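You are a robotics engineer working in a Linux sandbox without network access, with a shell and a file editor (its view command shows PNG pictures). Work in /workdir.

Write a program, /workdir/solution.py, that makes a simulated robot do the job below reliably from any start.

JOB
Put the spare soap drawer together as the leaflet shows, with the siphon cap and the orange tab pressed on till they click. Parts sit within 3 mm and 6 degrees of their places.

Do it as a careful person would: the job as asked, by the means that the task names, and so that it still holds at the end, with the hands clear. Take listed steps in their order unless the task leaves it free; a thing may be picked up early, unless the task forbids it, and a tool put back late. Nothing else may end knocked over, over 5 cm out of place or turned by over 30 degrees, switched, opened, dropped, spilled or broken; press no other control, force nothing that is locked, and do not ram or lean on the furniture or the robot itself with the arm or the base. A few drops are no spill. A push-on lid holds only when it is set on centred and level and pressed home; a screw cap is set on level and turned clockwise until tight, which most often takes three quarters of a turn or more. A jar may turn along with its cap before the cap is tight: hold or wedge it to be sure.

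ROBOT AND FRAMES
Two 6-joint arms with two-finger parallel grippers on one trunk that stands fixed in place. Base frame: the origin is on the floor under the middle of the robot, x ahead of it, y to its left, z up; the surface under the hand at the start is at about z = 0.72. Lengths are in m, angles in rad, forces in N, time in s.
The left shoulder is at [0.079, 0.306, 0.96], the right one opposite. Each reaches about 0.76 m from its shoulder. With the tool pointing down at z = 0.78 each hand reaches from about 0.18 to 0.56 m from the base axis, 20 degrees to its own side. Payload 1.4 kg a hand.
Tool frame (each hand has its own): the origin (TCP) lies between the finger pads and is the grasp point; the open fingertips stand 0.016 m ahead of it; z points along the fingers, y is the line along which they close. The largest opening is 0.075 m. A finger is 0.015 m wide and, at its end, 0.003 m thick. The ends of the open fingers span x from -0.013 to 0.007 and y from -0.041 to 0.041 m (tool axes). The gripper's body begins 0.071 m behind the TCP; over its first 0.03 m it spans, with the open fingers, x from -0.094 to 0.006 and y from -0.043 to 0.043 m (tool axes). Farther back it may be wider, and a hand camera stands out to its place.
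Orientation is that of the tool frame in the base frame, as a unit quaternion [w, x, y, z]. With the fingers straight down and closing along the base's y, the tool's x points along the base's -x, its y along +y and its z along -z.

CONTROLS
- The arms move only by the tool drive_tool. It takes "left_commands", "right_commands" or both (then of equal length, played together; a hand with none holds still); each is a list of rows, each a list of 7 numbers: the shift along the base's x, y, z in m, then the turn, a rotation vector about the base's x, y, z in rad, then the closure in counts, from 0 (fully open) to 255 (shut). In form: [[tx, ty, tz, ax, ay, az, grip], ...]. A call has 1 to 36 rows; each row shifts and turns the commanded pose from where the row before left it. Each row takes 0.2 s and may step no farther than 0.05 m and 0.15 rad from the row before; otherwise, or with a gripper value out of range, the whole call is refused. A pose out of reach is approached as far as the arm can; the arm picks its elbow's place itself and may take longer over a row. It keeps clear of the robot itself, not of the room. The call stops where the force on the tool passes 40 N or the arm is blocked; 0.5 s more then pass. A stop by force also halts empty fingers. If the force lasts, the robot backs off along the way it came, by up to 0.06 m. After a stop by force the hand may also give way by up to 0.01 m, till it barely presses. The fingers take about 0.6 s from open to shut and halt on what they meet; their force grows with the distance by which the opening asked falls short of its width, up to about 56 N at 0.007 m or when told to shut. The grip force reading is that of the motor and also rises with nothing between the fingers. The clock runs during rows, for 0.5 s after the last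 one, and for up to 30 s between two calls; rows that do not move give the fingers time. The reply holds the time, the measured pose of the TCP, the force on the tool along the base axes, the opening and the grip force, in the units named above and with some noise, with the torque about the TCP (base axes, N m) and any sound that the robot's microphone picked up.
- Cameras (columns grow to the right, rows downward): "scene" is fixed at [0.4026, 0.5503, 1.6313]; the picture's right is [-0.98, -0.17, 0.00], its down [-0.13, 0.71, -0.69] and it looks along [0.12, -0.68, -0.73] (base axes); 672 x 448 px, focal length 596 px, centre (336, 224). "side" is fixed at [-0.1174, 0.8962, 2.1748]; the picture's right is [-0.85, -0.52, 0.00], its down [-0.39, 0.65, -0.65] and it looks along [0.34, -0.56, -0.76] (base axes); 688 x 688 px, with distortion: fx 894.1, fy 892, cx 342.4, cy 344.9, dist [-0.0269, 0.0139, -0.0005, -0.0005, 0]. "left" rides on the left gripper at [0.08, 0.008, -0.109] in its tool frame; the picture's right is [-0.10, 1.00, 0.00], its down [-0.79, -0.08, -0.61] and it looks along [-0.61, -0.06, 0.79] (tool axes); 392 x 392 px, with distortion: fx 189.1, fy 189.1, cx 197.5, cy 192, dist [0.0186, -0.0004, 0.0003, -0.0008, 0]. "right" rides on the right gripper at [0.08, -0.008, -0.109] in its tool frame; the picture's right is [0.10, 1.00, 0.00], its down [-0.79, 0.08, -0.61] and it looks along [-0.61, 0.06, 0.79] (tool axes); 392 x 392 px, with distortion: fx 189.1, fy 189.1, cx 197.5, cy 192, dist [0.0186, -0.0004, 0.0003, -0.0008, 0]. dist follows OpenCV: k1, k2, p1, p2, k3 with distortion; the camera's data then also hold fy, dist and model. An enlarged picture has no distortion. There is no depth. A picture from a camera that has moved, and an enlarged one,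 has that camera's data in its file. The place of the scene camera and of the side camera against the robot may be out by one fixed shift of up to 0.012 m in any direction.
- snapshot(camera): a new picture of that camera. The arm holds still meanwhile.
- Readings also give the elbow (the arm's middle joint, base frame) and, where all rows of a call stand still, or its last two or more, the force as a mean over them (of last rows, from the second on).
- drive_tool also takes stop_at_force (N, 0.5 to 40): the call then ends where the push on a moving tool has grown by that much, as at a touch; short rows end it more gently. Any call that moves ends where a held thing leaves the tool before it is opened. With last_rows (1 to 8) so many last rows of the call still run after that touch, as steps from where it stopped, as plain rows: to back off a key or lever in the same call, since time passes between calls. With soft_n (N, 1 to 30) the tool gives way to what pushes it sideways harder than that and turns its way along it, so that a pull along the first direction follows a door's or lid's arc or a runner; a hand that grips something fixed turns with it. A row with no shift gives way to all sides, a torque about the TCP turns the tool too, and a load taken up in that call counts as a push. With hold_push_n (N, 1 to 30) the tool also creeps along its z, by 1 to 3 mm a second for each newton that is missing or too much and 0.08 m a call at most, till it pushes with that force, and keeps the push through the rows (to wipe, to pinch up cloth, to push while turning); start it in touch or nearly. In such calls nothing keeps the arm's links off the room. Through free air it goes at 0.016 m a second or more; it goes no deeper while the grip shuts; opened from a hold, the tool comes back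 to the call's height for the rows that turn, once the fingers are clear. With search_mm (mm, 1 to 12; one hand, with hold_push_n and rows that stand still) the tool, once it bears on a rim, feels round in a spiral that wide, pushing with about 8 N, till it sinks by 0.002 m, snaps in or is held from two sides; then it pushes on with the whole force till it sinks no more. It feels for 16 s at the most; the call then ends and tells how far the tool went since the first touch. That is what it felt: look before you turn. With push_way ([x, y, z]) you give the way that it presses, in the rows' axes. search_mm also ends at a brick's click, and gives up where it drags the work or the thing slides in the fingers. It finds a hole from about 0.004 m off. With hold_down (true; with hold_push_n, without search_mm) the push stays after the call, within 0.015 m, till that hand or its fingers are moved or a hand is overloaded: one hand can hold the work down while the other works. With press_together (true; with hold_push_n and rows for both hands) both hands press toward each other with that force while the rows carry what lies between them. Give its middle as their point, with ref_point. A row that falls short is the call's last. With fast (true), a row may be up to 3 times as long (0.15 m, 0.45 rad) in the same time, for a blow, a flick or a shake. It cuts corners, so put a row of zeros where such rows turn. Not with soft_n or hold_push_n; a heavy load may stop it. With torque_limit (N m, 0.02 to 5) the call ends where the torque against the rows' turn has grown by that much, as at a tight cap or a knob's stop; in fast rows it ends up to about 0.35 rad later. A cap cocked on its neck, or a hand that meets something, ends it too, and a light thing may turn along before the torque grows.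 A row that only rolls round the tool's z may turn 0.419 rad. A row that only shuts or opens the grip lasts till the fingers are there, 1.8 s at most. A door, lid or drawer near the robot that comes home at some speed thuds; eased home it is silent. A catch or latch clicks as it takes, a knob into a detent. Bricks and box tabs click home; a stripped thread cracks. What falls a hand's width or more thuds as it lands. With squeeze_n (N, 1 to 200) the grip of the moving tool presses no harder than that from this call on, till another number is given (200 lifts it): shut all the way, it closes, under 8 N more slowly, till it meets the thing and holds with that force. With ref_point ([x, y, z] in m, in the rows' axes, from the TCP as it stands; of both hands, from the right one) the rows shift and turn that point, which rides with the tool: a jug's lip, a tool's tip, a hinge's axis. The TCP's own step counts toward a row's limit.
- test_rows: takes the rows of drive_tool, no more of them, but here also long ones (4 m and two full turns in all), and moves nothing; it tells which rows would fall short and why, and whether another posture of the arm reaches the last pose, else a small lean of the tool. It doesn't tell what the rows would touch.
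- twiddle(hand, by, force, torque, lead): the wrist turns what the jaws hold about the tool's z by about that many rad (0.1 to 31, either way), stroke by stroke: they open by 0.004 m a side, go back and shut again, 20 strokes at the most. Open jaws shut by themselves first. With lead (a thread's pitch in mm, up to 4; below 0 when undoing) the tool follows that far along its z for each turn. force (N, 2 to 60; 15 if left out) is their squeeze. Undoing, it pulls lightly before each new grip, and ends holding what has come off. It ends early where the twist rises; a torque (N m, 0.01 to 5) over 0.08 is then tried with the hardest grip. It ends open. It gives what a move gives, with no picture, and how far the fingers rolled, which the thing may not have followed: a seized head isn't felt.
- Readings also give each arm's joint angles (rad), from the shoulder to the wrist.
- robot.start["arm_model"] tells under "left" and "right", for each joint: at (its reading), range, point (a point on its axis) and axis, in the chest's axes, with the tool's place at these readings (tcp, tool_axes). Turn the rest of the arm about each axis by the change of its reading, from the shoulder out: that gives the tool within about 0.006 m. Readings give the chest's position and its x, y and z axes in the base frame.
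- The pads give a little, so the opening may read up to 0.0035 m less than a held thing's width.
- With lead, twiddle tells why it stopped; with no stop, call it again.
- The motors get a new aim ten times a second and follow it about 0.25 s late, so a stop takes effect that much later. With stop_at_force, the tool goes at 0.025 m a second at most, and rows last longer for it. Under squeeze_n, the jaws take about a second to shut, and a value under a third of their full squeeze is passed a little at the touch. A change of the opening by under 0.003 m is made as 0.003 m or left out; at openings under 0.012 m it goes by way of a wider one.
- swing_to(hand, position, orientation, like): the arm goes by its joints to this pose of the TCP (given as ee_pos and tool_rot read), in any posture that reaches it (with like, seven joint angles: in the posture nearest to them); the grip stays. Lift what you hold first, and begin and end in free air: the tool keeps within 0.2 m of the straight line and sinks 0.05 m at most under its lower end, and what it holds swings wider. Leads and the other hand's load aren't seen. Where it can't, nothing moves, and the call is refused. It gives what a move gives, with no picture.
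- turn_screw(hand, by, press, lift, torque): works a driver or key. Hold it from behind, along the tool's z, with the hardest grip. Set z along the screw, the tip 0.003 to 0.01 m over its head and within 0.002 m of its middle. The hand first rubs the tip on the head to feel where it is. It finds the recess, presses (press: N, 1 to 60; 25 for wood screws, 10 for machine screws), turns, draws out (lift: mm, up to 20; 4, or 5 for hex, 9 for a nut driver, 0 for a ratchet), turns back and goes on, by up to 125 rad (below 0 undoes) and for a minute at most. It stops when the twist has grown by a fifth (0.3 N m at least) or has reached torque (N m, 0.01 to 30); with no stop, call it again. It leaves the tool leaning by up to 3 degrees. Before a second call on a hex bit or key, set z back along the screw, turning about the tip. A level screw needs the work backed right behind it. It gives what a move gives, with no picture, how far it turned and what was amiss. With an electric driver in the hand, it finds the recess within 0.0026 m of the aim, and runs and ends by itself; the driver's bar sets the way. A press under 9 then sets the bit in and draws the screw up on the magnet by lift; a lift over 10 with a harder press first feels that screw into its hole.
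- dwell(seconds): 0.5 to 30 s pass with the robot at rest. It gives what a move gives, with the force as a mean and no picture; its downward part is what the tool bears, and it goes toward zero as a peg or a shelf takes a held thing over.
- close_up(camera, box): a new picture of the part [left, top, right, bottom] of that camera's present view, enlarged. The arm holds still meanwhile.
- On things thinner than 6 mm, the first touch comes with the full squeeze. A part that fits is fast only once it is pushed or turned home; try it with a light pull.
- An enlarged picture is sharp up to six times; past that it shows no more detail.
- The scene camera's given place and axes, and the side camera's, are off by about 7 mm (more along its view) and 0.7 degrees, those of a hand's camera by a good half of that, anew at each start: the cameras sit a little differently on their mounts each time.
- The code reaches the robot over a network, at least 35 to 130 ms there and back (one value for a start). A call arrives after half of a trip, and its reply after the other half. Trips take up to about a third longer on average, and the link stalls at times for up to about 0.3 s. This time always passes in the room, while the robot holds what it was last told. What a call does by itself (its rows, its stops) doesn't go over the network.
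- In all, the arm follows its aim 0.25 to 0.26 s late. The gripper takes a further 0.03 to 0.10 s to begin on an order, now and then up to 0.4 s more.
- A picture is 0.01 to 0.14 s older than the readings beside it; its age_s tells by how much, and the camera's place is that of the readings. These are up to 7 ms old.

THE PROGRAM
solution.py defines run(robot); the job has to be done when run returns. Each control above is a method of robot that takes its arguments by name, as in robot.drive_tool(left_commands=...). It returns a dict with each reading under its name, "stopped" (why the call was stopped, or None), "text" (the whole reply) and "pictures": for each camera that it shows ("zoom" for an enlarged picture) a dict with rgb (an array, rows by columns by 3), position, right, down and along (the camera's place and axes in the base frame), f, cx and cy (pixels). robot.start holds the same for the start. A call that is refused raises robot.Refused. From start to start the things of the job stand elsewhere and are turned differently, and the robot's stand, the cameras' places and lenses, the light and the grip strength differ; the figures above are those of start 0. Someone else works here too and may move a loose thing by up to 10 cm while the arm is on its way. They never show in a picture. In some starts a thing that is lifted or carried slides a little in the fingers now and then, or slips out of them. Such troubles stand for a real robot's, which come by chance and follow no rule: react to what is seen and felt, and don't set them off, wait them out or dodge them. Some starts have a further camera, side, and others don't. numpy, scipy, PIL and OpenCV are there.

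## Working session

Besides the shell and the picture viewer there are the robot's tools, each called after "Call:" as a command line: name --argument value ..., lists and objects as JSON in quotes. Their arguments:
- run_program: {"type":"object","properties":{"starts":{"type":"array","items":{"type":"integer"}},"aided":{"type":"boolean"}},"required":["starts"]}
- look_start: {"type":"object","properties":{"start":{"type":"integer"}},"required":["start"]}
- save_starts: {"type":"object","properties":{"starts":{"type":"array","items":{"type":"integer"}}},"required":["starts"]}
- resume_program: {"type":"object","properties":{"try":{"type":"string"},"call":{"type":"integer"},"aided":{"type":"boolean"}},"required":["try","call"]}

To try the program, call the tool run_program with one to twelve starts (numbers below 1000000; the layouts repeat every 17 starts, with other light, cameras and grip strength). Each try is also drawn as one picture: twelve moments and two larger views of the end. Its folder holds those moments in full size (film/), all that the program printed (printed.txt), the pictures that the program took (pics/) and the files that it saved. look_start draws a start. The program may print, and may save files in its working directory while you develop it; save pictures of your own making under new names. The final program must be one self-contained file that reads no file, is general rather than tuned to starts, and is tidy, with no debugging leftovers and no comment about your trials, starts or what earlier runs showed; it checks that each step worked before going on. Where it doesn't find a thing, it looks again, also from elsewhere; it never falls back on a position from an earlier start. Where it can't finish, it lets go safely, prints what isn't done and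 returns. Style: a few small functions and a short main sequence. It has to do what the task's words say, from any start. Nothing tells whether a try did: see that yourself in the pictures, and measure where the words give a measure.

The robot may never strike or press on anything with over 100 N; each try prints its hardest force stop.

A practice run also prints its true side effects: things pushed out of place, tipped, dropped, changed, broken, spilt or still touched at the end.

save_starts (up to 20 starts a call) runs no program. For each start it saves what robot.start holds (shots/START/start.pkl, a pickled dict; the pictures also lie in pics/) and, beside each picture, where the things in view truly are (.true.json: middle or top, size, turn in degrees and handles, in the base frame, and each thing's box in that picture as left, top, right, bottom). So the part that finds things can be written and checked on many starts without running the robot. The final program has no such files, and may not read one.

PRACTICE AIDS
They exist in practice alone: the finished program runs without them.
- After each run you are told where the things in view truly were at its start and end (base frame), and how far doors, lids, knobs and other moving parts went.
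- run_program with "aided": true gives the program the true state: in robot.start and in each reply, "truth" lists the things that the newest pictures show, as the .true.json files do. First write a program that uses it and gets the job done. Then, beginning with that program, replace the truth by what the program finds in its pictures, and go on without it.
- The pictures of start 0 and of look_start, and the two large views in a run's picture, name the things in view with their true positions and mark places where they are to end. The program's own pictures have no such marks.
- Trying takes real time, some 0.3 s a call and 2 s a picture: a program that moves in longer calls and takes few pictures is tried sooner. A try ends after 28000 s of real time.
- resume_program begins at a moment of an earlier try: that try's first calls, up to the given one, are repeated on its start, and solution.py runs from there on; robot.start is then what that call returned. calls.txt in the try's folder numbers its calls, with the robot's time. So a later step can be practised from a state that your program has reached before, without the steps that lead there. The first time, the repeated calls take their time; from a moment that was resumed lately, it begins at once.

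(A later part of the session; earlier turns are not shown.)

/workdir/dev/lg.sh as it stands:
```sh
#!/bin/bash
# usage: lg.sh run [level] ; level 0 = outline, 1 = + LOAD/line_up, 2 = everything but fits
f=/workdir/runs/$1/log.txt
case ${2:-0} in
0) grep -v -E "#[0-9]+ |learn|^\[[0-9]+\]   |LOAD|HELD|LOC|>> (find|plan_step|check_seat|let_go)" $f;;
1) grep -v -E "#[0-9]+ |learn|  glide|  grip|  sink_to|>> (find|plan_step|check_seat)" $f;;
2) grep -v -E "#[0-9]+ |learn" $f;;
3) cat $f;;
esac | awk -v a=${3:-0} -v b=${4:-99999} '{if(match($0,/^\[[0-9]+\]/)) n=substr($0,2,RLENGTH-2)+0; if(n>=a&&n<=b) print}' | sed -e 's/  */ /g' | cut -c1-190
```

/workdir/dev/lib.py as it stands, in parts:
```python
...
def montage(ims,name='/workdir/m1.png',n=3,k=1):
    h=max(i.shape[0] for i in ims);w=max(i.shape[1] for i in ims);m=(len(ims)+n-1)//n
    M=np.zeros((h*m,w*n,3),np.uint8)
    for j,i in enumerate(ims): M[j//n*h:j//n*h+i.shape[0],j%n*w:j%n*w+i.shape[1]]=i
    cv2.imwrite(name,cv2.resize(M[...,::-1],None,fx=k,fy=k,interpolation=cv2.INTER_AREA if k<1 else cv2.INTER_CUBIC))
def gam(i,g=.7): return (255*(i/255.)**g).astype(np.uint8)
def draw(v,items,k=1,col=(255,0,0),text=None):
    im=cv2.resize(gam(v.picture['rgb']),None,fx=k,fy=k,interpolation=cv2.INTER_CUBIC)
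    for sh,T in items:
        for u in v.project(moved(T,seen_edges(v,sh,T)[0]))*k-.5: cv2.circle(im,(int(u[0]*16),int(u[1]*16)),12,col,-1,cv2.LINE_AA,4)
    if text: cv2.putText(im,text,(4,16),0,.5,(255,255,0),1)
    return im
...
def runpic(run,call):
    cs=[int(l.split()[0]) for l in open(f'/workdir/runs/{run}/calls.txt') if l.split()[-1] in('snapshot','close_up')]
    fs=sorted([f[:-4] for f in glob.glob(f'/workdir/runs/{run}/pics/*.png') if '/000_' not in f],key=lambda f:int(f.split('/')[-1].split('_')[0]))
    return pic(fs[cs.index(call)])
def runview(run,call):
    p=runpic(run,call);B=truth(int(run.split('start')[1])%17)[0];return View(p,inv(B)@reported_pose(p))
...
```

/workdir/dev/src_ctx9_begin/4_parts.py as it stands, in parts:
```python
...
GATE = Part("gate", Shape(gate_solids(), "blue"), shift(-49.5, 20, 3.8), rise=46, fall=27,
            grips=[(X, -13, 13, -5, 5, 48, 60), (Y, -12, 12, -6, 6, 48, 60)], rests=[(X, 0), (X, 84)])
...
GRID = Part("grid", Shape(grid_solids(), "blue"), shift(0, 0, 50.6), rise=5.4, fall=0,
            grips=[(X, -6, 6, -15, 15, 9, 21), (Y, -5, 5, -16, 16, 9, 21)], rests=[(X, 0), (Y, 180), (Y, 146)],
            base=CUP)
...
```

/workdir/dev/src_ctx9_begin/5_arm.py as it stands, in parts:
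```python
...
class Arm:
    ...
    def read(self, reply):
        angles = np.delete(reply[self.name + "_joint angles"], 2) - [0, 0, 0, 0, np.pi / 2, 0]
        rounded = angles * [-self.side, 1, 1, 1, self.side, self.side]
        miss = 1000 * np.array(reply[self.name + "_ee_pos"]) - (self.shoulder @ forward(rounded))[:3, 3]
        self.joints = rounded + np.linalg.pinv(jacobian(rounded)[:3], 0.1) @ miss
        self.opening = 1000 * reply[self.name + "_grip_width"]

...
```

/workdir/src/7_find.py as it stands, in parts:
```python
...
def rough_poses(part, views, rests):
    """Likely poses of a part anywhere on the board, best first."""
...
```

```bash
cd /workdir && sed -n 40,80p dev/lib.py; free -m; ls -la runs/033_start77 | tail -8; cat runs/033_start77/printed.txt | head; dev/lg.sh 033_start78 2 | tail -12;  dev/lg.sh 033_start78 3 | grep -v tumbled | tail -32
```

```text
    v=runview(run,call);s=search(BODY.shape,along_sight(v,BODY.shape,np.eye(4),range(-30,31,10),range(-6,7,2)),[v],50,FREE,level=False,tries=5)
    return View(v.picture,inv(s.pose)@v.pose,[(BODY.shape,np.eye(4))])
def fitdims(make,p,groups,n=3):
    """groups: list of [views, pose]; Gauss-Newton on the score of dims by coordinate search"""
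    def cost(p):
        sh=Shape(make(*p));c=[]
        for g in groups:
            T=fit(sh,g[1],g[0],.6,FREE).pose
            for v in g[0]:
                m=match(Sighting(v,sh,T,[1]),T,np.zeros((1,6)),.5)
                if m: r,_,t=m(np.zeros((1,6)));c.append(t/(1+6*r*r))
        return -np.concatenate(c).mean()
    p=np.array(p,float);c=cost(p)
    for st in (1,.5,.25)[:n]:
        for i in range(len(p)):
            for d in (st,-st):
                for _ in range(6):
                    q=p.copy();q[i]+=d;k=cost(q)
                    if k<c-1e-4: p,c=q,k
                    else: break
        print(st,p,round(c,3))
    return p
class _Replay:
    def __init__(s,run):
        s.start=dict(start(int(run.split('start')[1])%17));s.start['pictures']={f.split('_')[-1][:-4]:pic(f[:-4]) for f in glob.glob(f'/workdir/runs/{run}/pics/000_*.png')}
def restore(run,call,kind=None):
    """Cell in the last dumped state at or before the call"""
    S=[s for s in pickle.load(open(f'/workdir/runs/{run}/states.pkl','rb')) if s['call']<=call and kind in(None,s['kind'])][-1];st=S['state']
    c=Cell(_Replay(run));P={p.name:p for p in [*PARTS,BODY]}
    c.cameras=st['cameras'];c.origin=st['origin'];c.poses={P[k]:v for k,v in st['poses'].items()};c.done={P[k]:v for k,v in st['done'].items()};c.known_heading={P[k] for k in st['known']}
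    for a,d in zip(c.arms,st['arms']): vars(a).update(d);a.part=P.get(d['part'])
    return c
def camof(run,call):
    p=runpic(run,call);R=_Replay(run).start['pictures']
    for k in('scene','side'):
        if k in R and np.allclose(R[k]['position'],p['position'],atol=1e-3): return k
def cview(c,run,call): return c.view(camof(run,call),runpic(run,call))
def g_(a,b): return np.round(gap(a,b)*np.repeat([1,1/DEG],3),1)
               total        used        free      shared  buff/cache   available
Mem:            3984         383        3131          13         728        3601
Swap:              0           0           0
-rw-r--r--   1 agent agent   39682 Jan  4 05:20 f018.jpg
-rw-r--r--   1 agent agent  105714 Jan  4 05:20 f019.jpg
drwxr-xr-x   2 agent agent    4096 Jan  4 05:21 film
-rw-r--r--   1 agent agent 1405389 Jan  1  1970 film.png
-rw-r--r--   1 agent agent    2122 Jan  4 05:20 log.txt
drwxr-xr-x   2 agent agent    4096 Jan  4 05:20 pics
-rw-r--r--   1 agent agent       0 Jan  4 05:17 printed.txt
-rw-r--r--   1 agent agent  106306 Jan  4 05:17 solution.py
[35] ADV gate t=157
[37] >> find grid
[15] learn left [-0.9 -1.1 0.2 -0. 0.1 0.1]
[18] #9 take_bearings search body 0.87 1301 [ -1.1 18. -24.9 0.2 4.5 -6.5]
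[18] learn left [-1.5 -1.5 -0.4 0. -0.2 -0.2]
[20] #10 take_bearings search body 0.87 1231 [-10. 12.1 -24.8 -2.2 3.7 -6.8]
[20] learn left [-1.1 0.6 -0.4 -0.2 -0.1 0.1]
[23] #11 calibrate_mount search fingers 0.70 253 [-21.4 1.7 12.5 -0.3 0.1 -0.1]
[24] #12 take_bearings search body 0.87 1154 [ -3.1 -13.2 -29.2 -1.4 2.3 -7.6]
[24] learn right [-4.2 15.7 -1.1 0.6 -1.1 -0.3]
[27] #13 take_bearings search body 0.89 1293 [ -8.3 1.1 -31. -2.9 0.5 -7.4]
[27] learn right [-2.9 2.2 2.9 -0.3 0.4 0.2]
[30] #14 take_bearings search body 0.84 1311 [-16.9 6.4 -24.9 -4.2 2.4 -6.4]
[30] learn right [ 0.1 -1. -0. 0.2 -0.1 -0.2]
[33] #15 take_bearings search body 0.82 1316 [ 0. 19.5 -24. 0.9 4.4 -6.4]
[33] learn right [ 2. -0.8 0.1 -0.1 0.4 0.1]
[35] #16 take_bearings search body 0.89 1247 [-10. 9.9 -25.8 -2.5 3.5 -6.9]
[35] learn right [-0.9 0.4 -0. 0.2 -0.3 -0.1]
[35] ADV gate t=157
[37] #17 has_left fit body 0.83 2780 [ 0. -0.1 0. 0. 0. 0. ]
[37] >> find grid
[42] #18 examine search grid 0.34 511 [-11.6 1.5 -1.8 1.8 -1. 5.9]
[44] #19 examine search grid 0.28 497 [-4.5 -2.5 -0. -0.8 0.5 3.1]
[46] #20 examine search grid 0.31 461 [-3.3 -7.8 -0.1 0.8 0.7 -0.2]
[48] #21 examine search grid 0.31 462 [ -9.5 -12.1 -0.1 0.9 -1.1 2.6]
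[50] #22 examine search grid 0.33 481 [-14.9 -4. -0.4 -0.2 0.2 -1.6]
[52] #23 examine search grid 0.37 102 [ 0.8 -1.5 0.1 -4. -2.2 -6.9]
[52] #24 examine search grid 0.37 102 [ 0.8 -1.5 0.1 -4. -2.2 -6.9]
[52] #25 examine search grid 0.41 125 [ -4.6 -20.4 -0.4 6.3 5.2 -14.7]
[52] #26 examine search grid 0.30 262 [-25. 8.1 1. 7.2 6.2 -11.3]
[54] #27 examine search grid 0.38 425 [-7.1 0.7 -3.9 1.2 0.5 -3.7]
[54] #28 examine search grid 0.38 425 [-7.1 0.7 -3.9 1.2 0.5 -3.7]
[56] #29 examine search grid 0.37 480 [-9.4 -0.5 -1.1 -5.2 -0.4 -7.5]
[56] #30 examine search grid 0.36 473 [-9.3 -0.5 -0.6 -4.9 -0.4 -6.8]
```

```bash
cd /workdir && dev/lg.sh 033_start70 1 274 | cut -c1-150
```

```text
[274] << check_seat cup MISFIT [-0.4 -0.5 0.1 -0.1 0. -0. ]
[274] ADV cap t=1177
[276] >> check_heading cap
[277] << plan_step right tilt 36 w 16.0 cost 4.5 None q [-0.1 0.84 1.93 0.24 0.62 -1.81]
[277] >> take
[291] HELD f220 0.89/0.86/0.86 0.89 45 [-0.6 -0. -0. -0. 0. 0. ] open 14.3 
[291] >> seat right
[294] HELD f221 0.84/0.86/0.86 0.84 45 [ 0.1 0. -0.1 -0. 0. 0. ] open 14.3 
[297] LOC f227 0.82/0.82/0.82 0.82 1709 [ 0.6 -1.2 -0.9 0.1 0.1 0. ]
[297] HELD+ f228 0.37/0.81/0.81 0.81 132 [-1.8 -0. 1.6 -0.2 0.1 -0. ] open 14.3 
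[297] LOAD cap vs entry [ 3.8 0.4 42.3 0.4 -0.5 0. ]
[303] line_up calls 5 miss 0.53 h 7.8 q [0.25 0.95 1.29 0.36 0.83 0.87]
[304] HELD f229 0.78/0.76/0.67 0.79 26 [0.1 0. 0.1 0. 0.4 0. ] open 14.3 
[307] LOC f235 0.74/0.74/0.74 0.74 1631 [-0.6 0.2 0.8 0. 0.1 -0.1]
[307] HELD+ f236 0.88/0.88/0.88 0.88 108 [-0. 0. -0. 0. -0. 0.] open 14.3 
[307] LOAD cap vs entry [-2. 2.8 7.9 0.9 -0. -0. ]
[312] bear calls 2 3 moved [ 0.9 0.9 0.6 -0.4 0.1 -0.5]
[313] HELD f237 0.52/0.54/0.52 0.95 19 [ 0. -0. -1.8 -0.1 -0.7 -0. ] open 14.3 
[316] LOC f243 0.75/0.75/0.75 0.75 1612 [-0.1 -0. -0.1 0. 0. -0.1]
[316] HELD+ f244 0.75/0.75/0.75 0.76 90 [-0.1 0. 0. -0. 0.1 0. ] open 14.3 
[316] LOAD cap vs entry [-3.8 1.8 0.4 -0.2 1.2 0.1]
[320] line_up calls 4 miss 0.26 h 5.6 q [0.25 0.96 1.28 0.38 0.83 0.87]
[321] HELD f245 0.93/0.93/0.93 0.93 25 [-0. 0. -0. -0. 0. 0.] open 14.3 
[324] LOC f251 0.75/0.75/0.75 0.75 1640 [ 0.7 -0.4 -0.3 -0. -0. 0.1]
[324] HELD+ f252 0.73/0.84/0.84 0.84 110 [-0. -0. 1.7 0.1 0. -0. ] open 14.3 
[324] LOAD cap vs entry [-0.3 2.1 6.9 0.2 0.2 -0.1]
[329] bear calls 2 3 moved [ 1.1 1.1 0.6 -0.2 0.1 -0.4]
[330] HELD f253 0.70/0.59/0.55 0.94 19 [-0. -0. -1.6 0. 0.2 -0. ] open 14.3 
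[333] LOC f260 0.75/0.75/0.75 0.75 1641 [-1.3 1.3 1.1 -0. 0. -0. ]
[333] HELD+ f261 0.72/0.87/0.87 0.87 97 [ 0.1 0.1 1.6 0. -0.1 0. ] open 14.3 
[333] LOAD cap vs entry [-1.3 1.1 2. -0.4 0.7 -0.2]
[339] line_up calls 6 miss 0.50 h 5.3 q [0.25 0.95 1.29 0.36 0.83 0.88]
[340] HELD f262 0.54/0.76/0.75 0.75 23 [ 0. -0. 0.5 0. 0.3 -0. ] open 14.3 
[343] LOC f268 0.75/0.75/0.75 0.75 1547 [ 0.7 -0.6 -0.7 -0. -0. 0.1]
[343] HELD+ f269 0.86/0.84/0.83 0.86 104 [-0. -0. -0.1 0. -0. -0. ] open 14.3 
[343] LOAD cap vs entry [0.6 1.6 5.5 0.5 0.1 0.1]
[348] bear calls 2 3 moved [ 1.4 1.3 0.5 -0.3 0. -0.5]
[349] HELD f270 0.52/0.63/0.66 0.94 19 [ 0. -0.1 -2.1 -0. -0.4 -0. ] open 14.3 
[352] LOC f276 0.75/0.76/0.76 0.76 1627 [-0.6 0.4 0.7 0. 0. -0.1]
[352] HELD+ f277 0.70/0.83/0.83 0.83 97 [-0. 0.1 1.7 0.1 0.2 0. ] open 14.3 
[352] LOAD cap vs entry [-1.6 1.7 2.1 -0.1 0.9 0. ]
[357] line_up calls 5 miss 0.32 h 4.7 q [0.25 0.96 1.29 0.37 0.83 0.88]
[358] HELD f278 0.67/0.71/0.70 0.81 21 [-0. -0. -1.7 -0. -0.2 -0. ] open 14.3 
[361] LOC f284 0.76/0.76/0.76 0.76 1639 [ 0.2 -0.1 -0.1 -0. -0. 0.1]
[361] HELD+ f285 0.70/0.87/0.86 0.88 103 [0. 0. 1.9 0. 0.2 0. ] open 14.3 
[361] LOAD cap vs entry [0.7 1.9 4.9 0.2 0.2 0.1]
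[366] bear calls 2 3 moved [ 0. 0.4 0.8 -0.2 0.1 -0.3]
[367] HELD f286 0.51/0.58/0.58 0.94 19 [-0. -0.1 -1.9 -0. -0.1 -0. ] open 14.3 
[370] LOC f292 0.76/0.77/0.76 0.77 1621 [ 0.1 -0.1 -0.2 0. -0. -0. ]
[370] HELD+ f293 0.72/0.83/0.83 0.83 97 [-0. 0. 1.6 0. 0.2 0. ] open 14.3 
[370] LOAD cap vs entry [-0.6 1.5 2. -0.3 0.7 0.1]
[375] bear calls 2 3 moved [ 0.1 0.1 0.5 -0.1 0. -0.1]
[376] HELD f294 0.60/0.58/0.58 0.95 19 [ 0. -0. -1.6 -0. -0.2 -0. ] open 14.3 
[379] LOC f300 0.76/0.76/0.76 0.76 1614 [-0.1 -0.1 -0.1 0. -0. -0.1]
[379] HELD+ f301 0.70/0.83/0.82 0.83 97 [0. 0. 1.7 0. 0.3 0. ] open 14.3 
[379] LOAD cap vs entry [-1.7 1.9 2.1 -0.4 1.2 0.2]
[384] bear calls 2 3 moved [ 1.4 1. 0.7 -0. 0.1 -0.2]
[385] HELD f302 0.54/0.64/0.68 0.95 19 [ 0. -0. -1.6 0. 0.1 -0. ] open 14.3 
[388] LOC f308 0.74/0.75/0.74 0.75 1613 [-0.2 0.5 0.6 -0. 0. 0.1]
[388] HELD+ f309 0.73/0.84/0.84 0.85 95 [-0.1 0. 1.5 0. -0.1 0. ] open 14.3 
[388] LOAD cap vs entry [-2.3 2.4 2. -0.6 1.8 0.4]
[397] line_up calls 9 miss 0.77 h 6.9 q [0.25 0.95 1.3 0.35 0.83 0.88]
[398] HELD f310 0.60/0.69/0.69 0.93 25 [-0. 0. -1.5 0. 0.3 0. ] open 14.3 
[401] LOC f316 0.75/0.75/0.74 0.75 1547 [ 0.6 -0.7 -1. -0. -0. 0. ]
[401] HELD+ f317 0.68/0.82/0.82 0.83 113 [-0. -0.1 1.7 -0. -0.2 -0. ] open 14.3 
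[401] LOAD cap vs entry [1.4 3. 7.3 0.9 0.4 0.2]
[406] bear calls 2 3 moved [ 0.3 -0. 0.5 -0.4 0.3 -0.3]
[407] HELD f318 0.54/0.60/0.59 0.94 19 [-0. -0. -1.7 -0.1 0.1 -0. ] open 14.3 
[410] LOC f324 0.73/0.73/0.73 0.73 1626 [-0.5 0.3 0.8 0. 0. -0. ]
[410] HELD+ f325 0.73/0.83/0.84 0.84 98 [ 0.1 0.1 1.7 0.1 -0.2 0. ] open 14.3 
[410] LOAD cap vs entry [0.4 1.4 2.1 0. 0.9 0.1]
[415] bear calls 2 3 moved [ 1.1 0.4 0.9 -0.4 0. -0.4]
[416] HELD f326 0.42/0.72/0.62 0.90 19 [ 0. 0. -1.7 0.1 -0.1 0. ] open 14.3 
[419] LOC f332 0.74/0.74/0.74 0.74 1613 [-0.1 0.3 0.2 0. -0. -0. ]
[419] HELD+ f333 0.70/0.81/0.82 0.83 97 [-0. 0. 1.7 -0. 0.1 -0. ] open 14.3 
[419] LOAD cap vs entry [-0.1 0.5 2.1 -0.7 1.6 0.1]
[424] bear calls 2 3 moved [ 0.7 0.4 0.8 -0.1 0.1 -0.1]
[425] HELD f334 0.59/0.67/0.67 0.88 19 [ 0.1 0. -1.7 0.1 -0.1 0. ] open 14.3 
[428] LOC f340 0.74/0.74/0.74 0.74 1602 [ 0.1 0.1 0. -0. -0. 0.1]
[428] HELD+ f341 0.70/0.84/0.85 0.85 96 [-0.1 -0.1 1.5 0. 0. -0. ] open 14.3 
[428] LOAD cap vs entry [-0.5 0.3 2. -1. 2.3 0.4]
[433] bear calls 2 3 moved [ 1.1 -0.1 0.8 -0.1 -0. 0.1]
[434] HELD f342 0.65/0.60/0.59 0.95 17 [ 0.1 -0. -1.5 0. -0.2 -0. ] open 14.3 
[437] LOC f348 0.75/0.75/0.75 0.75 1581 [ 0.2 -0.4 -0.2 0. 0. -0.1]
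[437] HELD+ f349 0.70/0.85/0.85 0.85 96 [-0. 0. 1.6 -0. 0.3 -0. ] open 14.3 
[437] LOAD cap vs entry [-0.6 0.2 2.1 -1.4 2.9 0.8]
[441] line_up calls 4 miss 1.36 h 6.8 q [0.25 0.96 1.29 0.36 0.83 0.87]
[442] HELD f350 0.74/0.68/0.68 0.93 25 [-0. -0. -1.5 -0. 0.2 -0. ] open 14.3 
[445] LOC f356 0.71/0.71/0.72 0.72 1639 [ 0.2 0.6 -0.4 -0.1 -0.1 0.2]
[445] HELD+ f357 0.72/0.87/0.87 0.87 108 [-0.1 0. 1.3 0.1 -0.1 0. ] open 14.3 
[445] LOAD cap vs entry [ 0. 3.3 6.6 0.4 0.3 -0.1]
[450] bear calls 2 3 moved [ 0.9 -0.1 0.9 -0.2 0.1 -0. ]
[451] HELD f358 0.50/0.66/0.64 0.94 19 [ 0. -0. -1.3 -0. -0.3 -0. ] open 14.3 
[454] LOC f364 0.74/0.75/0.74 0.75 1624 [-0.4 -0.3 0.7 0.1 0.1 -0.2]
[454] HELD+ f365 0.74/0.82/0.82 0.82 96 [ 0.1 0. 1.6 -0.1 0.2 0. ] open 14.3 
[454] LOAD cap vs entry [-1.2 1.6 2. -0.2 0.7 0.2]
[459] bear calls 2 3 moved [ 1.1 -0.3 0.9 -0.4 -0. -0.2]
[460] HELD f366 0.55/0.64/0.61 0.90 19 [ 0. -0. -1.6 -0. -0.1 -0. ] open 14.3 
[463] LOC f372 0.74/0.73/0.73 0.74 1608 [ 0.3 -0.2 -0.4 -0. 0.1 -0. ]
[463] HELD+ f373 0.71/0.83/0.83 0.84 97 [-0.1 -0. 1.6 -0.1 0.3 -0. ] open 14.3 
[463] LOAD cap vs entry [-0.7 -0. 2.1 -1. 0.9 0.5]
[468] bear calls 2 3 moved [ 1.6 0.4 0.9 -0.2 0.1 -0. ]
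[469] HELD f374 0.55/0.62/0.59 0.89 19 [ 0. -0. -1.7 0. -0.2 -0. ] open 14.3 
[472] LOC f380 0.75/0.75/0.75 0.75 1611 [-0.4 0.1 0.5 0. -0. -0.1]
[472] HELD+ f381 0.73/0.84/0.85 0.85 96 [ 0. 0. 1.5 -0. 0.1 0. ] open 14.3 
[472] LOAD cap vs entry [-0.6 -0.2 2. -1. 1.5 0.9]
[477] bear calls 2 3 moved [1.5 0.2 1. 0. 0. 0.1]
Trying again: the cap does not go in.
[477] ADV cap t=2349
[477] >> set_down right
[482] HELD f386 0.65/0.74/0.74 0.77 46 [-0.2 0.1 -1. 0.1 -4.1 0. ] open 14.3 
[487] >> let_go right
[492] >> check_heading cap
Trying again: it is not plain which way round the cap is.
[506] ADV cap t=2419
[508] >> check_heading cap
Trying again: it is not plain which way round the cap is.
[525] ADV cap t=2476
[527] >> check_heading cap
Trying again: the cap is not where it was.
[530] ADV cap t=2485
[569] << find cap [234.17 -1.23 21.69] err [-0.38 0.04 1.69] 236.7
[569] >> check_heading cap
Trying again: it is not plain which way round the cap is.
[584] ADV cap t=2611
[586] >> check_heading cap
Trying again: it is not plain which way round the cap is.
[600] ADV cap t=2655
[602] >> check_heading cap
Stopped: it is not plain which way round the cap is. Not done: cap, grid, tab, panel
real 2713 s, cpu 300, 618 calls
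```

```bash
cd /workdir && cat src/4_parts.py; cat dev/show2.py; python3 - <<'P'
import cv2,numpy as np
ims=[cv2.imread(f'runs/033_start70/f{n}.jpg') for n in (228,381)]
w=max(i.shape[1] for i in ims)
M=np.vstack([np.pad(i,((0,0),(0,w-i.shape[1]),(0,0))) for i in ims]);print(M.shape)
cv2.imwrite('m1.png',cv2.resize(M,None,fx=.85,fy=.85,interpolation=cv2.INTER_AREA))
P
```

```text
# ---------------------------------------------------------------- the parts

TOOL_DOWN = frame((0, 0, 0), -Y, -X, -Z)
PADS = shift(z=9.0)
PAD = np.array([(x, 0, z) for x in (-4.5, -1.5, 1.5, 4.5) for z in np.arange(-7.5, 14, 3)])
Grasps = namedtuple("Grasps", "poses widths costs")


def grasps_on(axis, *bounds):
    """Tool poses that close along an axis on the box x0, x1, y0, y1, z0, z1; small pad areas cost more."""
    low, high = np.reshape(bounds, (3, 2)).T
    spots = [[(a + b) / 2] if closing else np.linspace(a, b, min(7, int((b - a) / 2) + 1))
             for a, b, closing in zip(low, high, axis)]
    x, y, z, tilt, flip = (g.ravel() for g in np.meshgrid(*spots, np.arange(0, 360, 3) * DEG, (0, np.pi)))
    level = frame((0, 0, 0), np.roll(axis, 2), axis, np.roll(axis, 1))
    poses = shift(x, y, z) @ level @ turn(Y, tilt) @ turn(Z, flip) @ inv(PADS)
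    pad = moved(poses, PAD)
    area = ((pad > low) & (pad < high)).all(2).sum(1)
    return Grasps(poses[area >= 4], np.full((area >= 4).sum(), (high - low) @ axis), 12 / area[area >= 4])


def some(grasps, chosen):
    return Grasps(*(field[chosen] for field in grasps))


def lying(shape, axis, degrees):
    """The shape tipped about a level axis, lying at the origin."""
    tipped = turn(axis, degrees * DEG)
    return shift(*-moved(tipped, shape.middle)[:2], -moved(tipped, shape.corners)[:, 2].min()) @ tipped


@dataclass(eq=False)
class Part:
    name: str
    shape: Shape
    place: np.ndarray               # its pose on the base, which is the drawer body unless given
    rise: float                     # it starts to enter this far above its place
    fall: float                     # and may slide this much of the way by itself
    grips: list                     # arguments for grasps_on
    rests: list                     # arguments for lying, the usual way first
    rescue_grips: tuple = ()        # further grips for when it has tipped over
    turns: int = 2                  # how many headings are alike
    weight: float = 0.5
    apron: float = 0.0              # how far it hangs down beside the body before it enters
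    base: object = None
    clicks: bool = False

    def __post_init__(self):
        self.symmetries = turn(Z, np.arange(self.turns) * 2 * np.pi / self.turns)
        self.rests = np.array([lying(self.shape, *rest) for rest in self.rests])
        self.levers = np.r_[1, 1, 1, 20, 20, 0.4 * np.ptp(self.shape.corners[:, :2], axis=0).max()]

    def tipped(self, pose):
        return bool(pose[2, :3] @ self.rests[0][2, :3] < 0.9)


FIXTURES = Shape([block(24, 70, 0, 19, x=-220, y=-170), block(120, 8, 0, 9, x=-290, y=-68),
                  block(120, 8, 0, 9, x=-290, y=-92), rod(3, 0, 12, 180, -170)], "orange")
BODY = Part("drawer body", Shape(body_solids()), np.eye(4), rise=0, fall=0, turns=1,
            grips=[(X, x, x + 3, -68, -35, 34, 49) for x in (-80, -21.75, 77)], rests=[(X, 0)], weight=1.0)
GATE = Part("gate", Shape(gate_solids(), "blue"), shift(-49.5, 20, 3.8), rise=46, fall=27,
            grips=[(X, -13, 13, -5, 5, 48, 60), (Y, -12, 12, -6, 6, 48, 60)], rests=[(X, 0), (X, 84)])
SIEVE = Part("sieve", Shape(sieve_solids()), shift(56, 66.5, 3.8), rise=46, fall=39,
             grips=[(X, -12, 12, -5, 5, 51, 62), (Y, -11, 11, -6, 6, 51, 62), (X, -20.4, 20.4, -24, 24, 30, 43)],
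             rests=[(X, 0), (X, 90), (Y, 90), (X, 135)],
             rescue_grips=[(X, -20.4, 20.4, -22, 22, 5, 42), (Y, -18, 18, -24.9, 24.9, 5, 42)])
CUP = Part("cup", Shape(cup_solids(), "teal"), shift(6.5, -29.5, 3.8), rise=46, fall=27, turns=1,
           grips=[(X, -24.4, 24.4, -42, 42, 42, 56)],
           rests=[(X, 0), (Y, 90), (Y, -90), (X, 90), (X, -90), (X, 180)],
           rescue_grips=[(X, -24.4, 24.4, -42, 42, 4, 54), (Z, -24, 24, -45, 45, 0, 56)])
CAP = Part("cap", Shape(cap_solids(), "blue"), shift(0, 16, 8.7), rise=27, fall=18, turns=24,
           grips=[(X, -8, 8, -3, 3, 21, 39), (Z, -5, 5, -4, 5, 0, 41)], rests=[(X, 90), (X, 0)],
           base=CUP, clicks=True)
GRID = Part("grid", Shape(grid_solids(), "blue"), shift(0, 0, 50.6), rise=5.4, fall=0,
            grips=[(X, -6, 6, -15, 15, 9, 21), (Y, -5, 5, -16, 16, 9, 21)], rests=[(X, 0), (Y, 180), (Y, 146)],
            base=CUP)
TAB = Part("tab", Shape(tab_solids(), "orange"), shift(6.5, 62, 50), rise=8, fall=3,
           grips=[(X, -14, 14, -18, 18, 1, 13), (Y, -13, 13, -19, 19, 1, 13)],
           rests=[(X, 0), (X, 180), (X, 90), (Y, 90)], clicks=True)
PANEL = Part("panel", Shape(panel_solids()), shift(0, -95.6, 1.5), rise=21.5, fall=6, turns=1,
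             grips=[(Y, -60, 60, -14, 0, 54, 66)], rests=[(X, 0), (X, 90), (X, -67)],
             rescue_grips=[(Z, -45, 45, 2, 19.6, 48.5, 53.7)], weight=1.5, apron=27)
PARTS = [GATE, SIEVE, CUP, CAP, GRID, TAB, PANEL]
import sys,cv2,numpy as np,glob
k=1;W=1600;ims=[];d=None
for a in sys.argv[1:]:
    if a.startswith('k='): k=float(a[2:])
    elif '_start' in a: d='/workdir/runs/'+a
    else: ims.append(cv2.imread('%s/f%03d.jpg'%(d,int(a))) if a.isdigit() else cv2.imread(glob.glob(d+'/'+a)[0]))
ims=[cv2.resize(i,None,fx=k,fy=k,interpolation=cv2.INTER_AREA if k<1 else cv2.INTER_CUBIC) for i in ims]
W=max(W,max(i.shape[1] for i in ims));rows=[[]]
for i in ims:
    if sum(j.shape[1] for j in rows[-1])+i.shape[1]>W: rows.append([])
    rows[-1].append(i)
R=[np.hstack([np.pad(i,((0,max(j.shape[0] for j in r)-i.shape[0]),(0,0),(0,0))) for i in r]) for r in rows];W=max(r.shape[1] for r in R)
cv2.imwrite('/workdir/m1.png',np.vstack([np.pad(r,((0,0),(0,W-r.shape[1]),(0,0))) for r in R]))
(1376, 1752, 3)
```

View /workdir/m1.png

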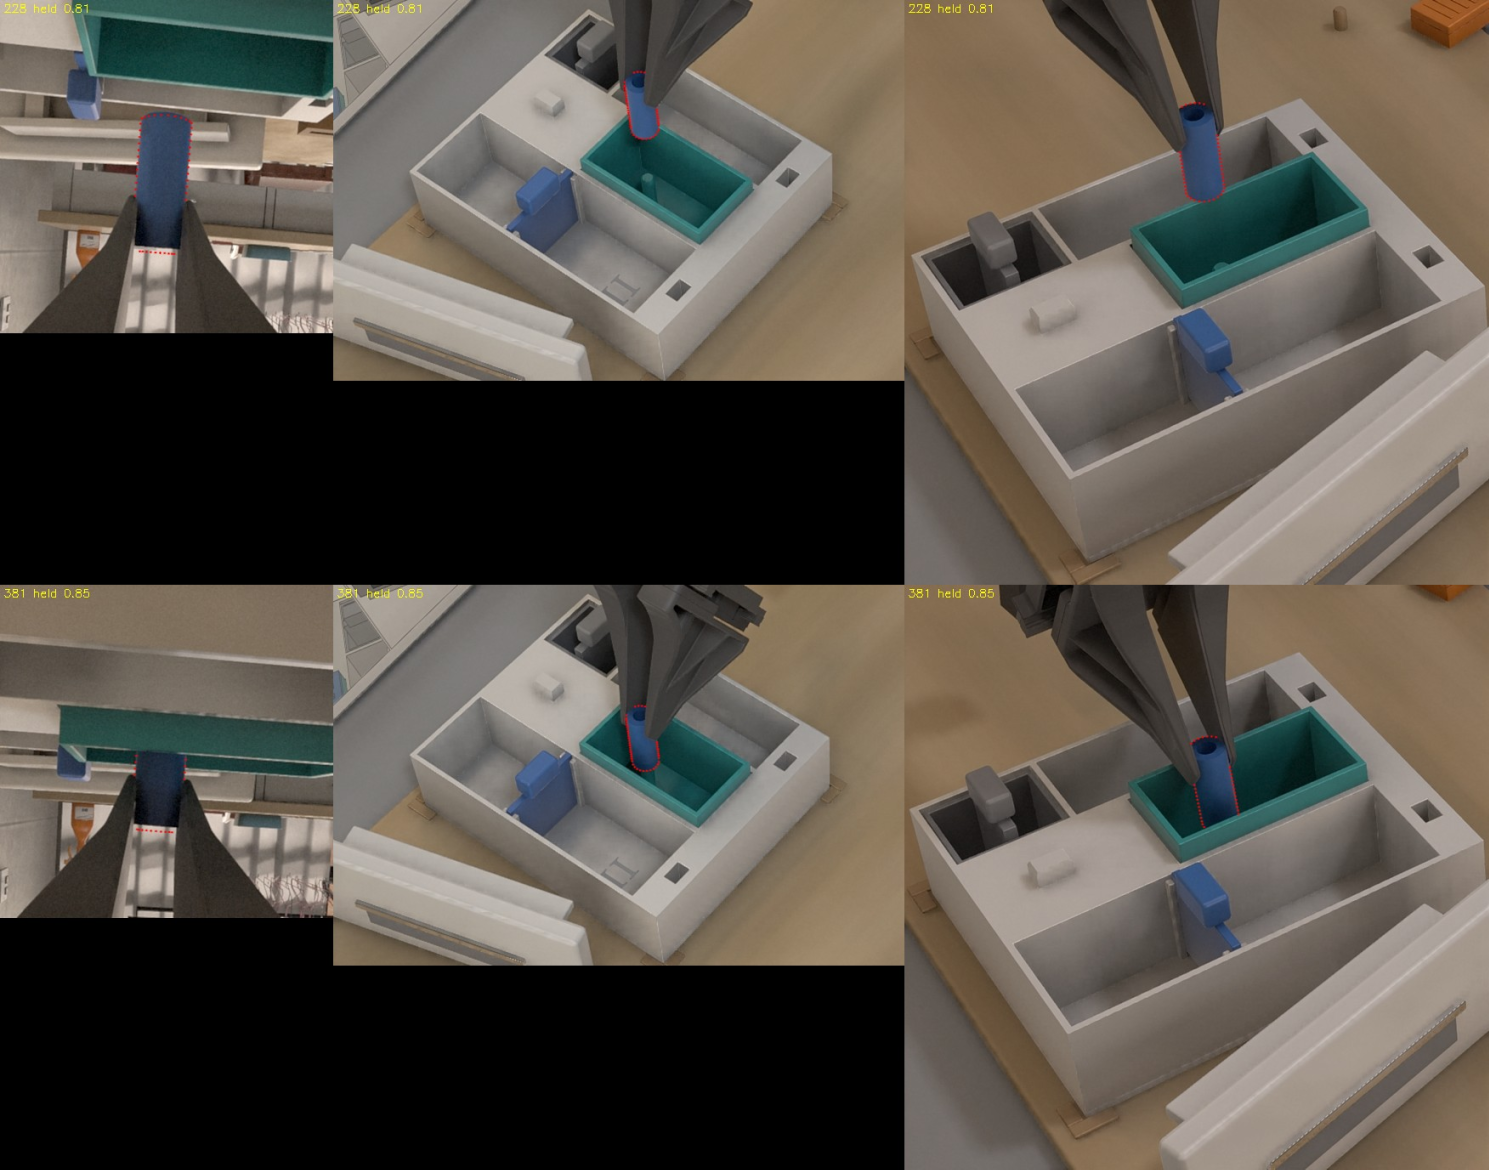

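```bash
cd /workdir && grep -n "def cap_solids" -A8 src/2_shapes.py; sed -n 1,95p src/2_shapes.py; dev/lg.sh 033_start70 3 274 278; grep "find cap" runs/033_start70/log.txt; python3 dev/show2.py 033_start70 $(dev/lg.sh 033_start70 3 276 277 | grep examine | sed 's/.*#\([0-9]*\) .*/\1/') k=0.8
```

```text
128:def cap_solids():
129-    return [rod(8, 0, 41, rounding=2, bore=4.3)]
130-
131-
132-def grid_solids():
133-    bars = [block(width, 90, 5.4, 9, x=x) for width, x in ((7, -21), (15, 0), (7, 21))]
134-    spans = ((-45, -34.5), (-29.5, -24.5), (-19.5, 19.5), (24.5, 29.5), (34.5, 45))
135-    webs = [box(x - 5, x + 5, y0, y1, 5.4, 9) for x in (-12.5, 12.5) for y0, y1 in spans]
136-    return bars + webs + [block(12, 32, 7, 22, 2), wedge(42, 83, 0, 5.4, (1, 1))]
# ---------------------------------------------------------------- shapes

Solid = namedtuple("Solid", "edges planes corners")
SAMPLE_STEP = 2.0


def edge(start, end, face_a, face_b, radius=0.0):
    """Samples of an edge, each: point, direction, normals of its two faces, rounding radius."""
    count = max(1, int(norm(end - start) / SAMPLE_STEP + 0.37))
    points = start + np.outer((np.arange(count) + 0.5) / count, end - start)
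    return np.c_[points, np.tile(np.r_[unit(end - start), face_a, face_b, radius], (count, 1))]


def frustum(low, high, radius=0.0, ends=(True, True)):
    """The solid between two level rectangles, each given as (z, x0, x1, y0, y1)."""
    inset = radius * np.array([[1, 1, -1, 1, -1], [-1, 1, -1, 1, -1]])
    lo, hi = (np.array([[r[i], r[j], r[0]] for i, j in ((2, 4), (1, 4), (1, 3), (2, 3))])
              for r in np.array([low, high], float) + inset)
    sides = unit(np.cross(np.roll(lo, -1, 0) - lo, hi - lo))
    edges = [edge(lo[i], hi[i], sides[i], sides[i - 1], radius) for i in range(4)]
    for ring, face, wanted in zip((lo, hi), (-Z, Z), ends):
        edges += [edge(ring[i], ring[(i + 1) % 4], sides[i], face, radius) for i in range(4) if wanted]
    normals, corners = np.vstack([sides, sides, Z, -Z]), np.vstack([lo, hi])
    planes = np.c_[normals, (corners @ normals.T).max(0) + 0.7 * radius]
    return Solid(np.vstack(edges), planes, corners + radius * np.sign(corners - corners.mean(0)))


def box(x0, x1, y0, y1, z0, z1, radius=0.0):
    return frustum((z0, x0, x1, y0, y1), (z1, x0, x1, y0, y1), radius)


def block(width, depth, z0, z1, radius=0.0, x=0.0, y=0.0):
    return box(x - width / 2, x + width / 2, y - depth / 2, y + depth / 2, z0, z1, radius)


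def wedge(width, depth, z0, z1, flare, x=0.0, y=0.0, ends=(True, True)):
    """A block whose lower end is smaller by flare = (in x, in y) on each side."""
    top = np.array([z1, x - width / 2, x + width / 2, y - depth / 2, y + depth / 2])
    return frustum(top + [z0 - z1, flare[0], -flare[0], flare[1], -flare[1]], top, ends=ends)


def tub(width, depth, z0, z1, wall):
    x, y = (width - wall) / 2, (depth - wall) / 2
    return ([block(wall, depth, z0, z1, x=side * x) for side in (-1, 1)]
            + [block(width - 2 * wall, wall, z0, z1, y=side * y) for side in (-1, 1)])


def rod(radius, z0, z1, x=0.0, y=0.0, rounding=0.0, bore=0.0):
    """An upright cylinder, with a rounded top and a bore from below if asked."""
    angles = np.arange(24) * np.pi / 12
    out, one = np.c_[np.cos(angles), np.sin(angles), 0 * angles], np.ones((24, 1))
    foot, head = np.array([x, y, z0], float), np.array([x, y, z1 - rounding], float)
    edges = [edge(foot, head, a, b, radius) for a in (X, -X) for b in (Y, -Y)]
    rings = [(foot, radius, -Z, 1, 0), (head, radius - rounding, Z, 1, rounding)]
    for centre, size, face, side, soft in rings + [(foot, bore, -Z, -1, 0)] * (bore > 0):
        edges.append(np.c_[centre + size * out, np.cross(Z, out), one * face, side * out, one * soft])
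    normals = np.vstack([out[::3], Z, -Z])
    limits = np.r_[out[::3] @ foot + 0.9 * radius, z1 - 0.3 * rounding, -z0]
    corners = np.vstack([foot + radius * out[::3], head + rounding * Z + radius * out[::3]])
    return Solid(np.vstack(edges), np.c_[normals, limits], corners)


class Shape:
    """A union of convex solids that knows which of its edges show from where."""

    def __init__(self, solids, colour="plain"):
        self.solids, self.colour = solids, colour
        self.planes = np.array([solid.planes for solid in solids])
        self.corners = np.vstack([solid.corners for solid in solids])
        self.middle = (self.corners.min(0) + self.corners.max(0)) / 2
        self.size = norm(np.ptp(self.corners, axis=0))
        edges = np.vstack([solid.edges[~self.buried(solid.edges, k)] for k, solid in enumerate(solids)])
        self.points, self.ways, self.face_a, self.face_b, self.radii = np.split(edges, [3, 6, 9, 12], 1)

    def buried(self, edges, owner):
        """Which edge samples vanish in a joint with another solid."""
        others = np.delete(self.planes, owner, 0)
        a, b = edges[:, 6:9], edges[:, 9:12]
        surface = edges[:, :3] + 0.75 * edges[:, 12:] * (a + b)
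        probes = np.array([surface + 0.05 * way for way in (a - b, b - a, a + b)])
        return (np.einsum("pnk,sfk->pnsf", probes, others[..., :3]) < others[..., 3]).all(3).any((0, 2))

    def hides(self, points, eye):
        at_points = np.tensordot(points, self.planes[..., :3], (1, 2)) - self.planes[..., 3]
        fall = at_points - (self.planes[..., :3] @ eye - self.planes[..., 3]) + 1e-9
        crossing = at_points / fall
        enter, leave = np.where(fall > 0, crossing, 0).max(2), np.where(fall < 0, crossing, 1).min(2)
        return (enter.clip(0) < leave.clip(None, 1)).any(1)

    def outline(self, eye, stride=1):
        """Visible edge points, their directions, and points on the surface just inside them."""
        points, ways, a, b, radii = (v[::stride] for v in (self.points, self.ways, self.face_a,
                                                           self.face_b, self.radii))
        sight, sine = unit(eye - points), radii / norm(eye - points, axis=1, keepdims=True)
        out = unit(np.cross(ways, sight))
[274] #201 check_seat fit cup 0.37 854 [ 0.2 1. -1. 0.9 1.2 0. ]
[274] #202 check_seat fit cup 0.38 856 [-0.6 -2.1 -2.6 -1.9 0.9 -0. ]
[274] #203 check_seat fit cup 0.86 851 [-0.4 -0.5 -2.8 0.2 0.2 0. ]
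[274] #204 check_seat fit cup 0.86 851 [-0.4 -0.4 0.1 0.2 0.2 0. ]
[274] << check_seat cup MISFIT [-0.4 -0.5 0.1 -0.1 0. -0. ]
[274] ADV cap t=1177
[276] #205 has_left fit body 0.79 2023 [-0.2 -0.1 0. -0.1 0.1 -0.1]
[276] #206 has_left fit grid 0.71 408 [-0.1 -0.3 -0.2 0. -0.1 -0.3]
[276] #207 has_left fit cap 0.89 45 [-0.1 0.8 0.3 0. 0. 0.1]
[276] #208 has_left fit tab 0.76 226 [ 0. 0. -0.1 0.1 0. 0.1]
[276] #209 has_left fit panel 0.85 664 [-0.1 0.1 -0.2 0.1 -0.3 -0. ]
[276] >> check_heading cap
[277] #210 examine search cap 0.95 46 [ 2.5 8.8 -2. 0.1 0.5 14.9]
[277] #211 examine search cap 0.89 62 [ 1.9 -1.5 -1.9 0.5 1.9 15.4]
[277] >> plan_step cap
[277] << plan_step right tilt 36 w 16.0 cost 4.5 None q [-0.1 0.84 1.93 0.24 0.62 -1.81]
[277] >> take
[62] >> find cap
[67] << find cap [158.23 -84.7    8.09] err [ 1.2  -0.11  0.09] 10.5
[532] >> find cap
[569] << find cap [234.17  -1.23  21.69] err [-0.38  0.04  1.69] 236.7
```

View /workdir/m1.png

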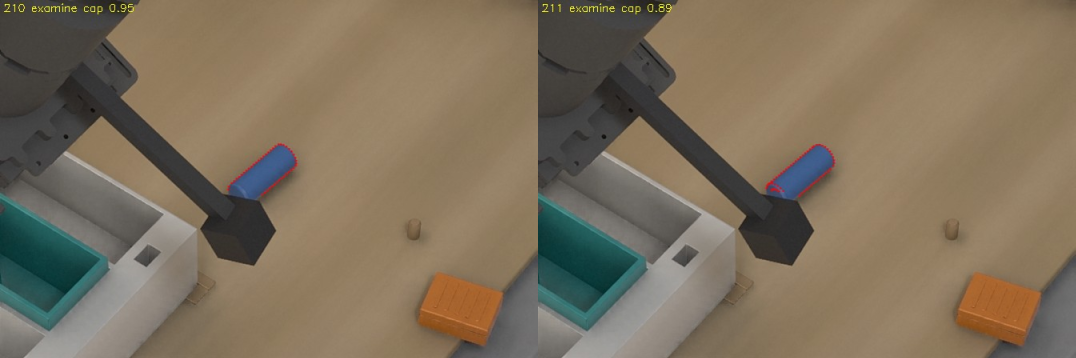

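```bash
cd /workdir && cat > /tmp/t.py <<'P'
exec(open('/workdir/dev/lib.py').read())
import resource
_w=windows;big=[0]
def windows(view,kind,layers,pixels,reach):
    b=len(pixels)*(2*reach+1)**2*4/1e6;big[0]=max(big[0],b)
    if b>800: return np.ones((2*reach+1,)*2)
    return _w(view,kind,layers,pixels,reach)
ims=[]
for run,call,part in(('033_start77',46,GATE),('033_start78',64,GRID)):
    v=runview(run,call);big[0]=0;t=time.time();P=rough_poses(part,[v],part.rests[:1]);print(run,'largest block MB',big[0],time.time()-t,len(P))
    ims.append(draw(v,[(part.shape,P[0])]))
ims.append(cv2.resize(cv2.imread('runs/033_start77/f019.jpg')[...,::-1],None,fx=.5,fy=.5))
ims+= [cv2.resize(gam(runpic('033_start78',c)['rgb']),None,fx=k,fy=k) for c,k in ((39,.9),(40,.6))]
montage(ims,n=3)
P
python3 /tmp/t.py; sed -n 35,42p runs/033_start78/calls.txt
```

```text
033_start77 largest block MB 1186.8025 3.998436212539673 88
033_start78 largest block MB 1418.545 9.860262870788574 196
35 131.7 s close_up
36 133.3 s snapshot
37 133.4 s snapshot
38 141.0 s drive_tool
39 141.1 s snapshot
40 141.3 s snapshot
41 142.3 s close_up
42 142.4 s close_up
```

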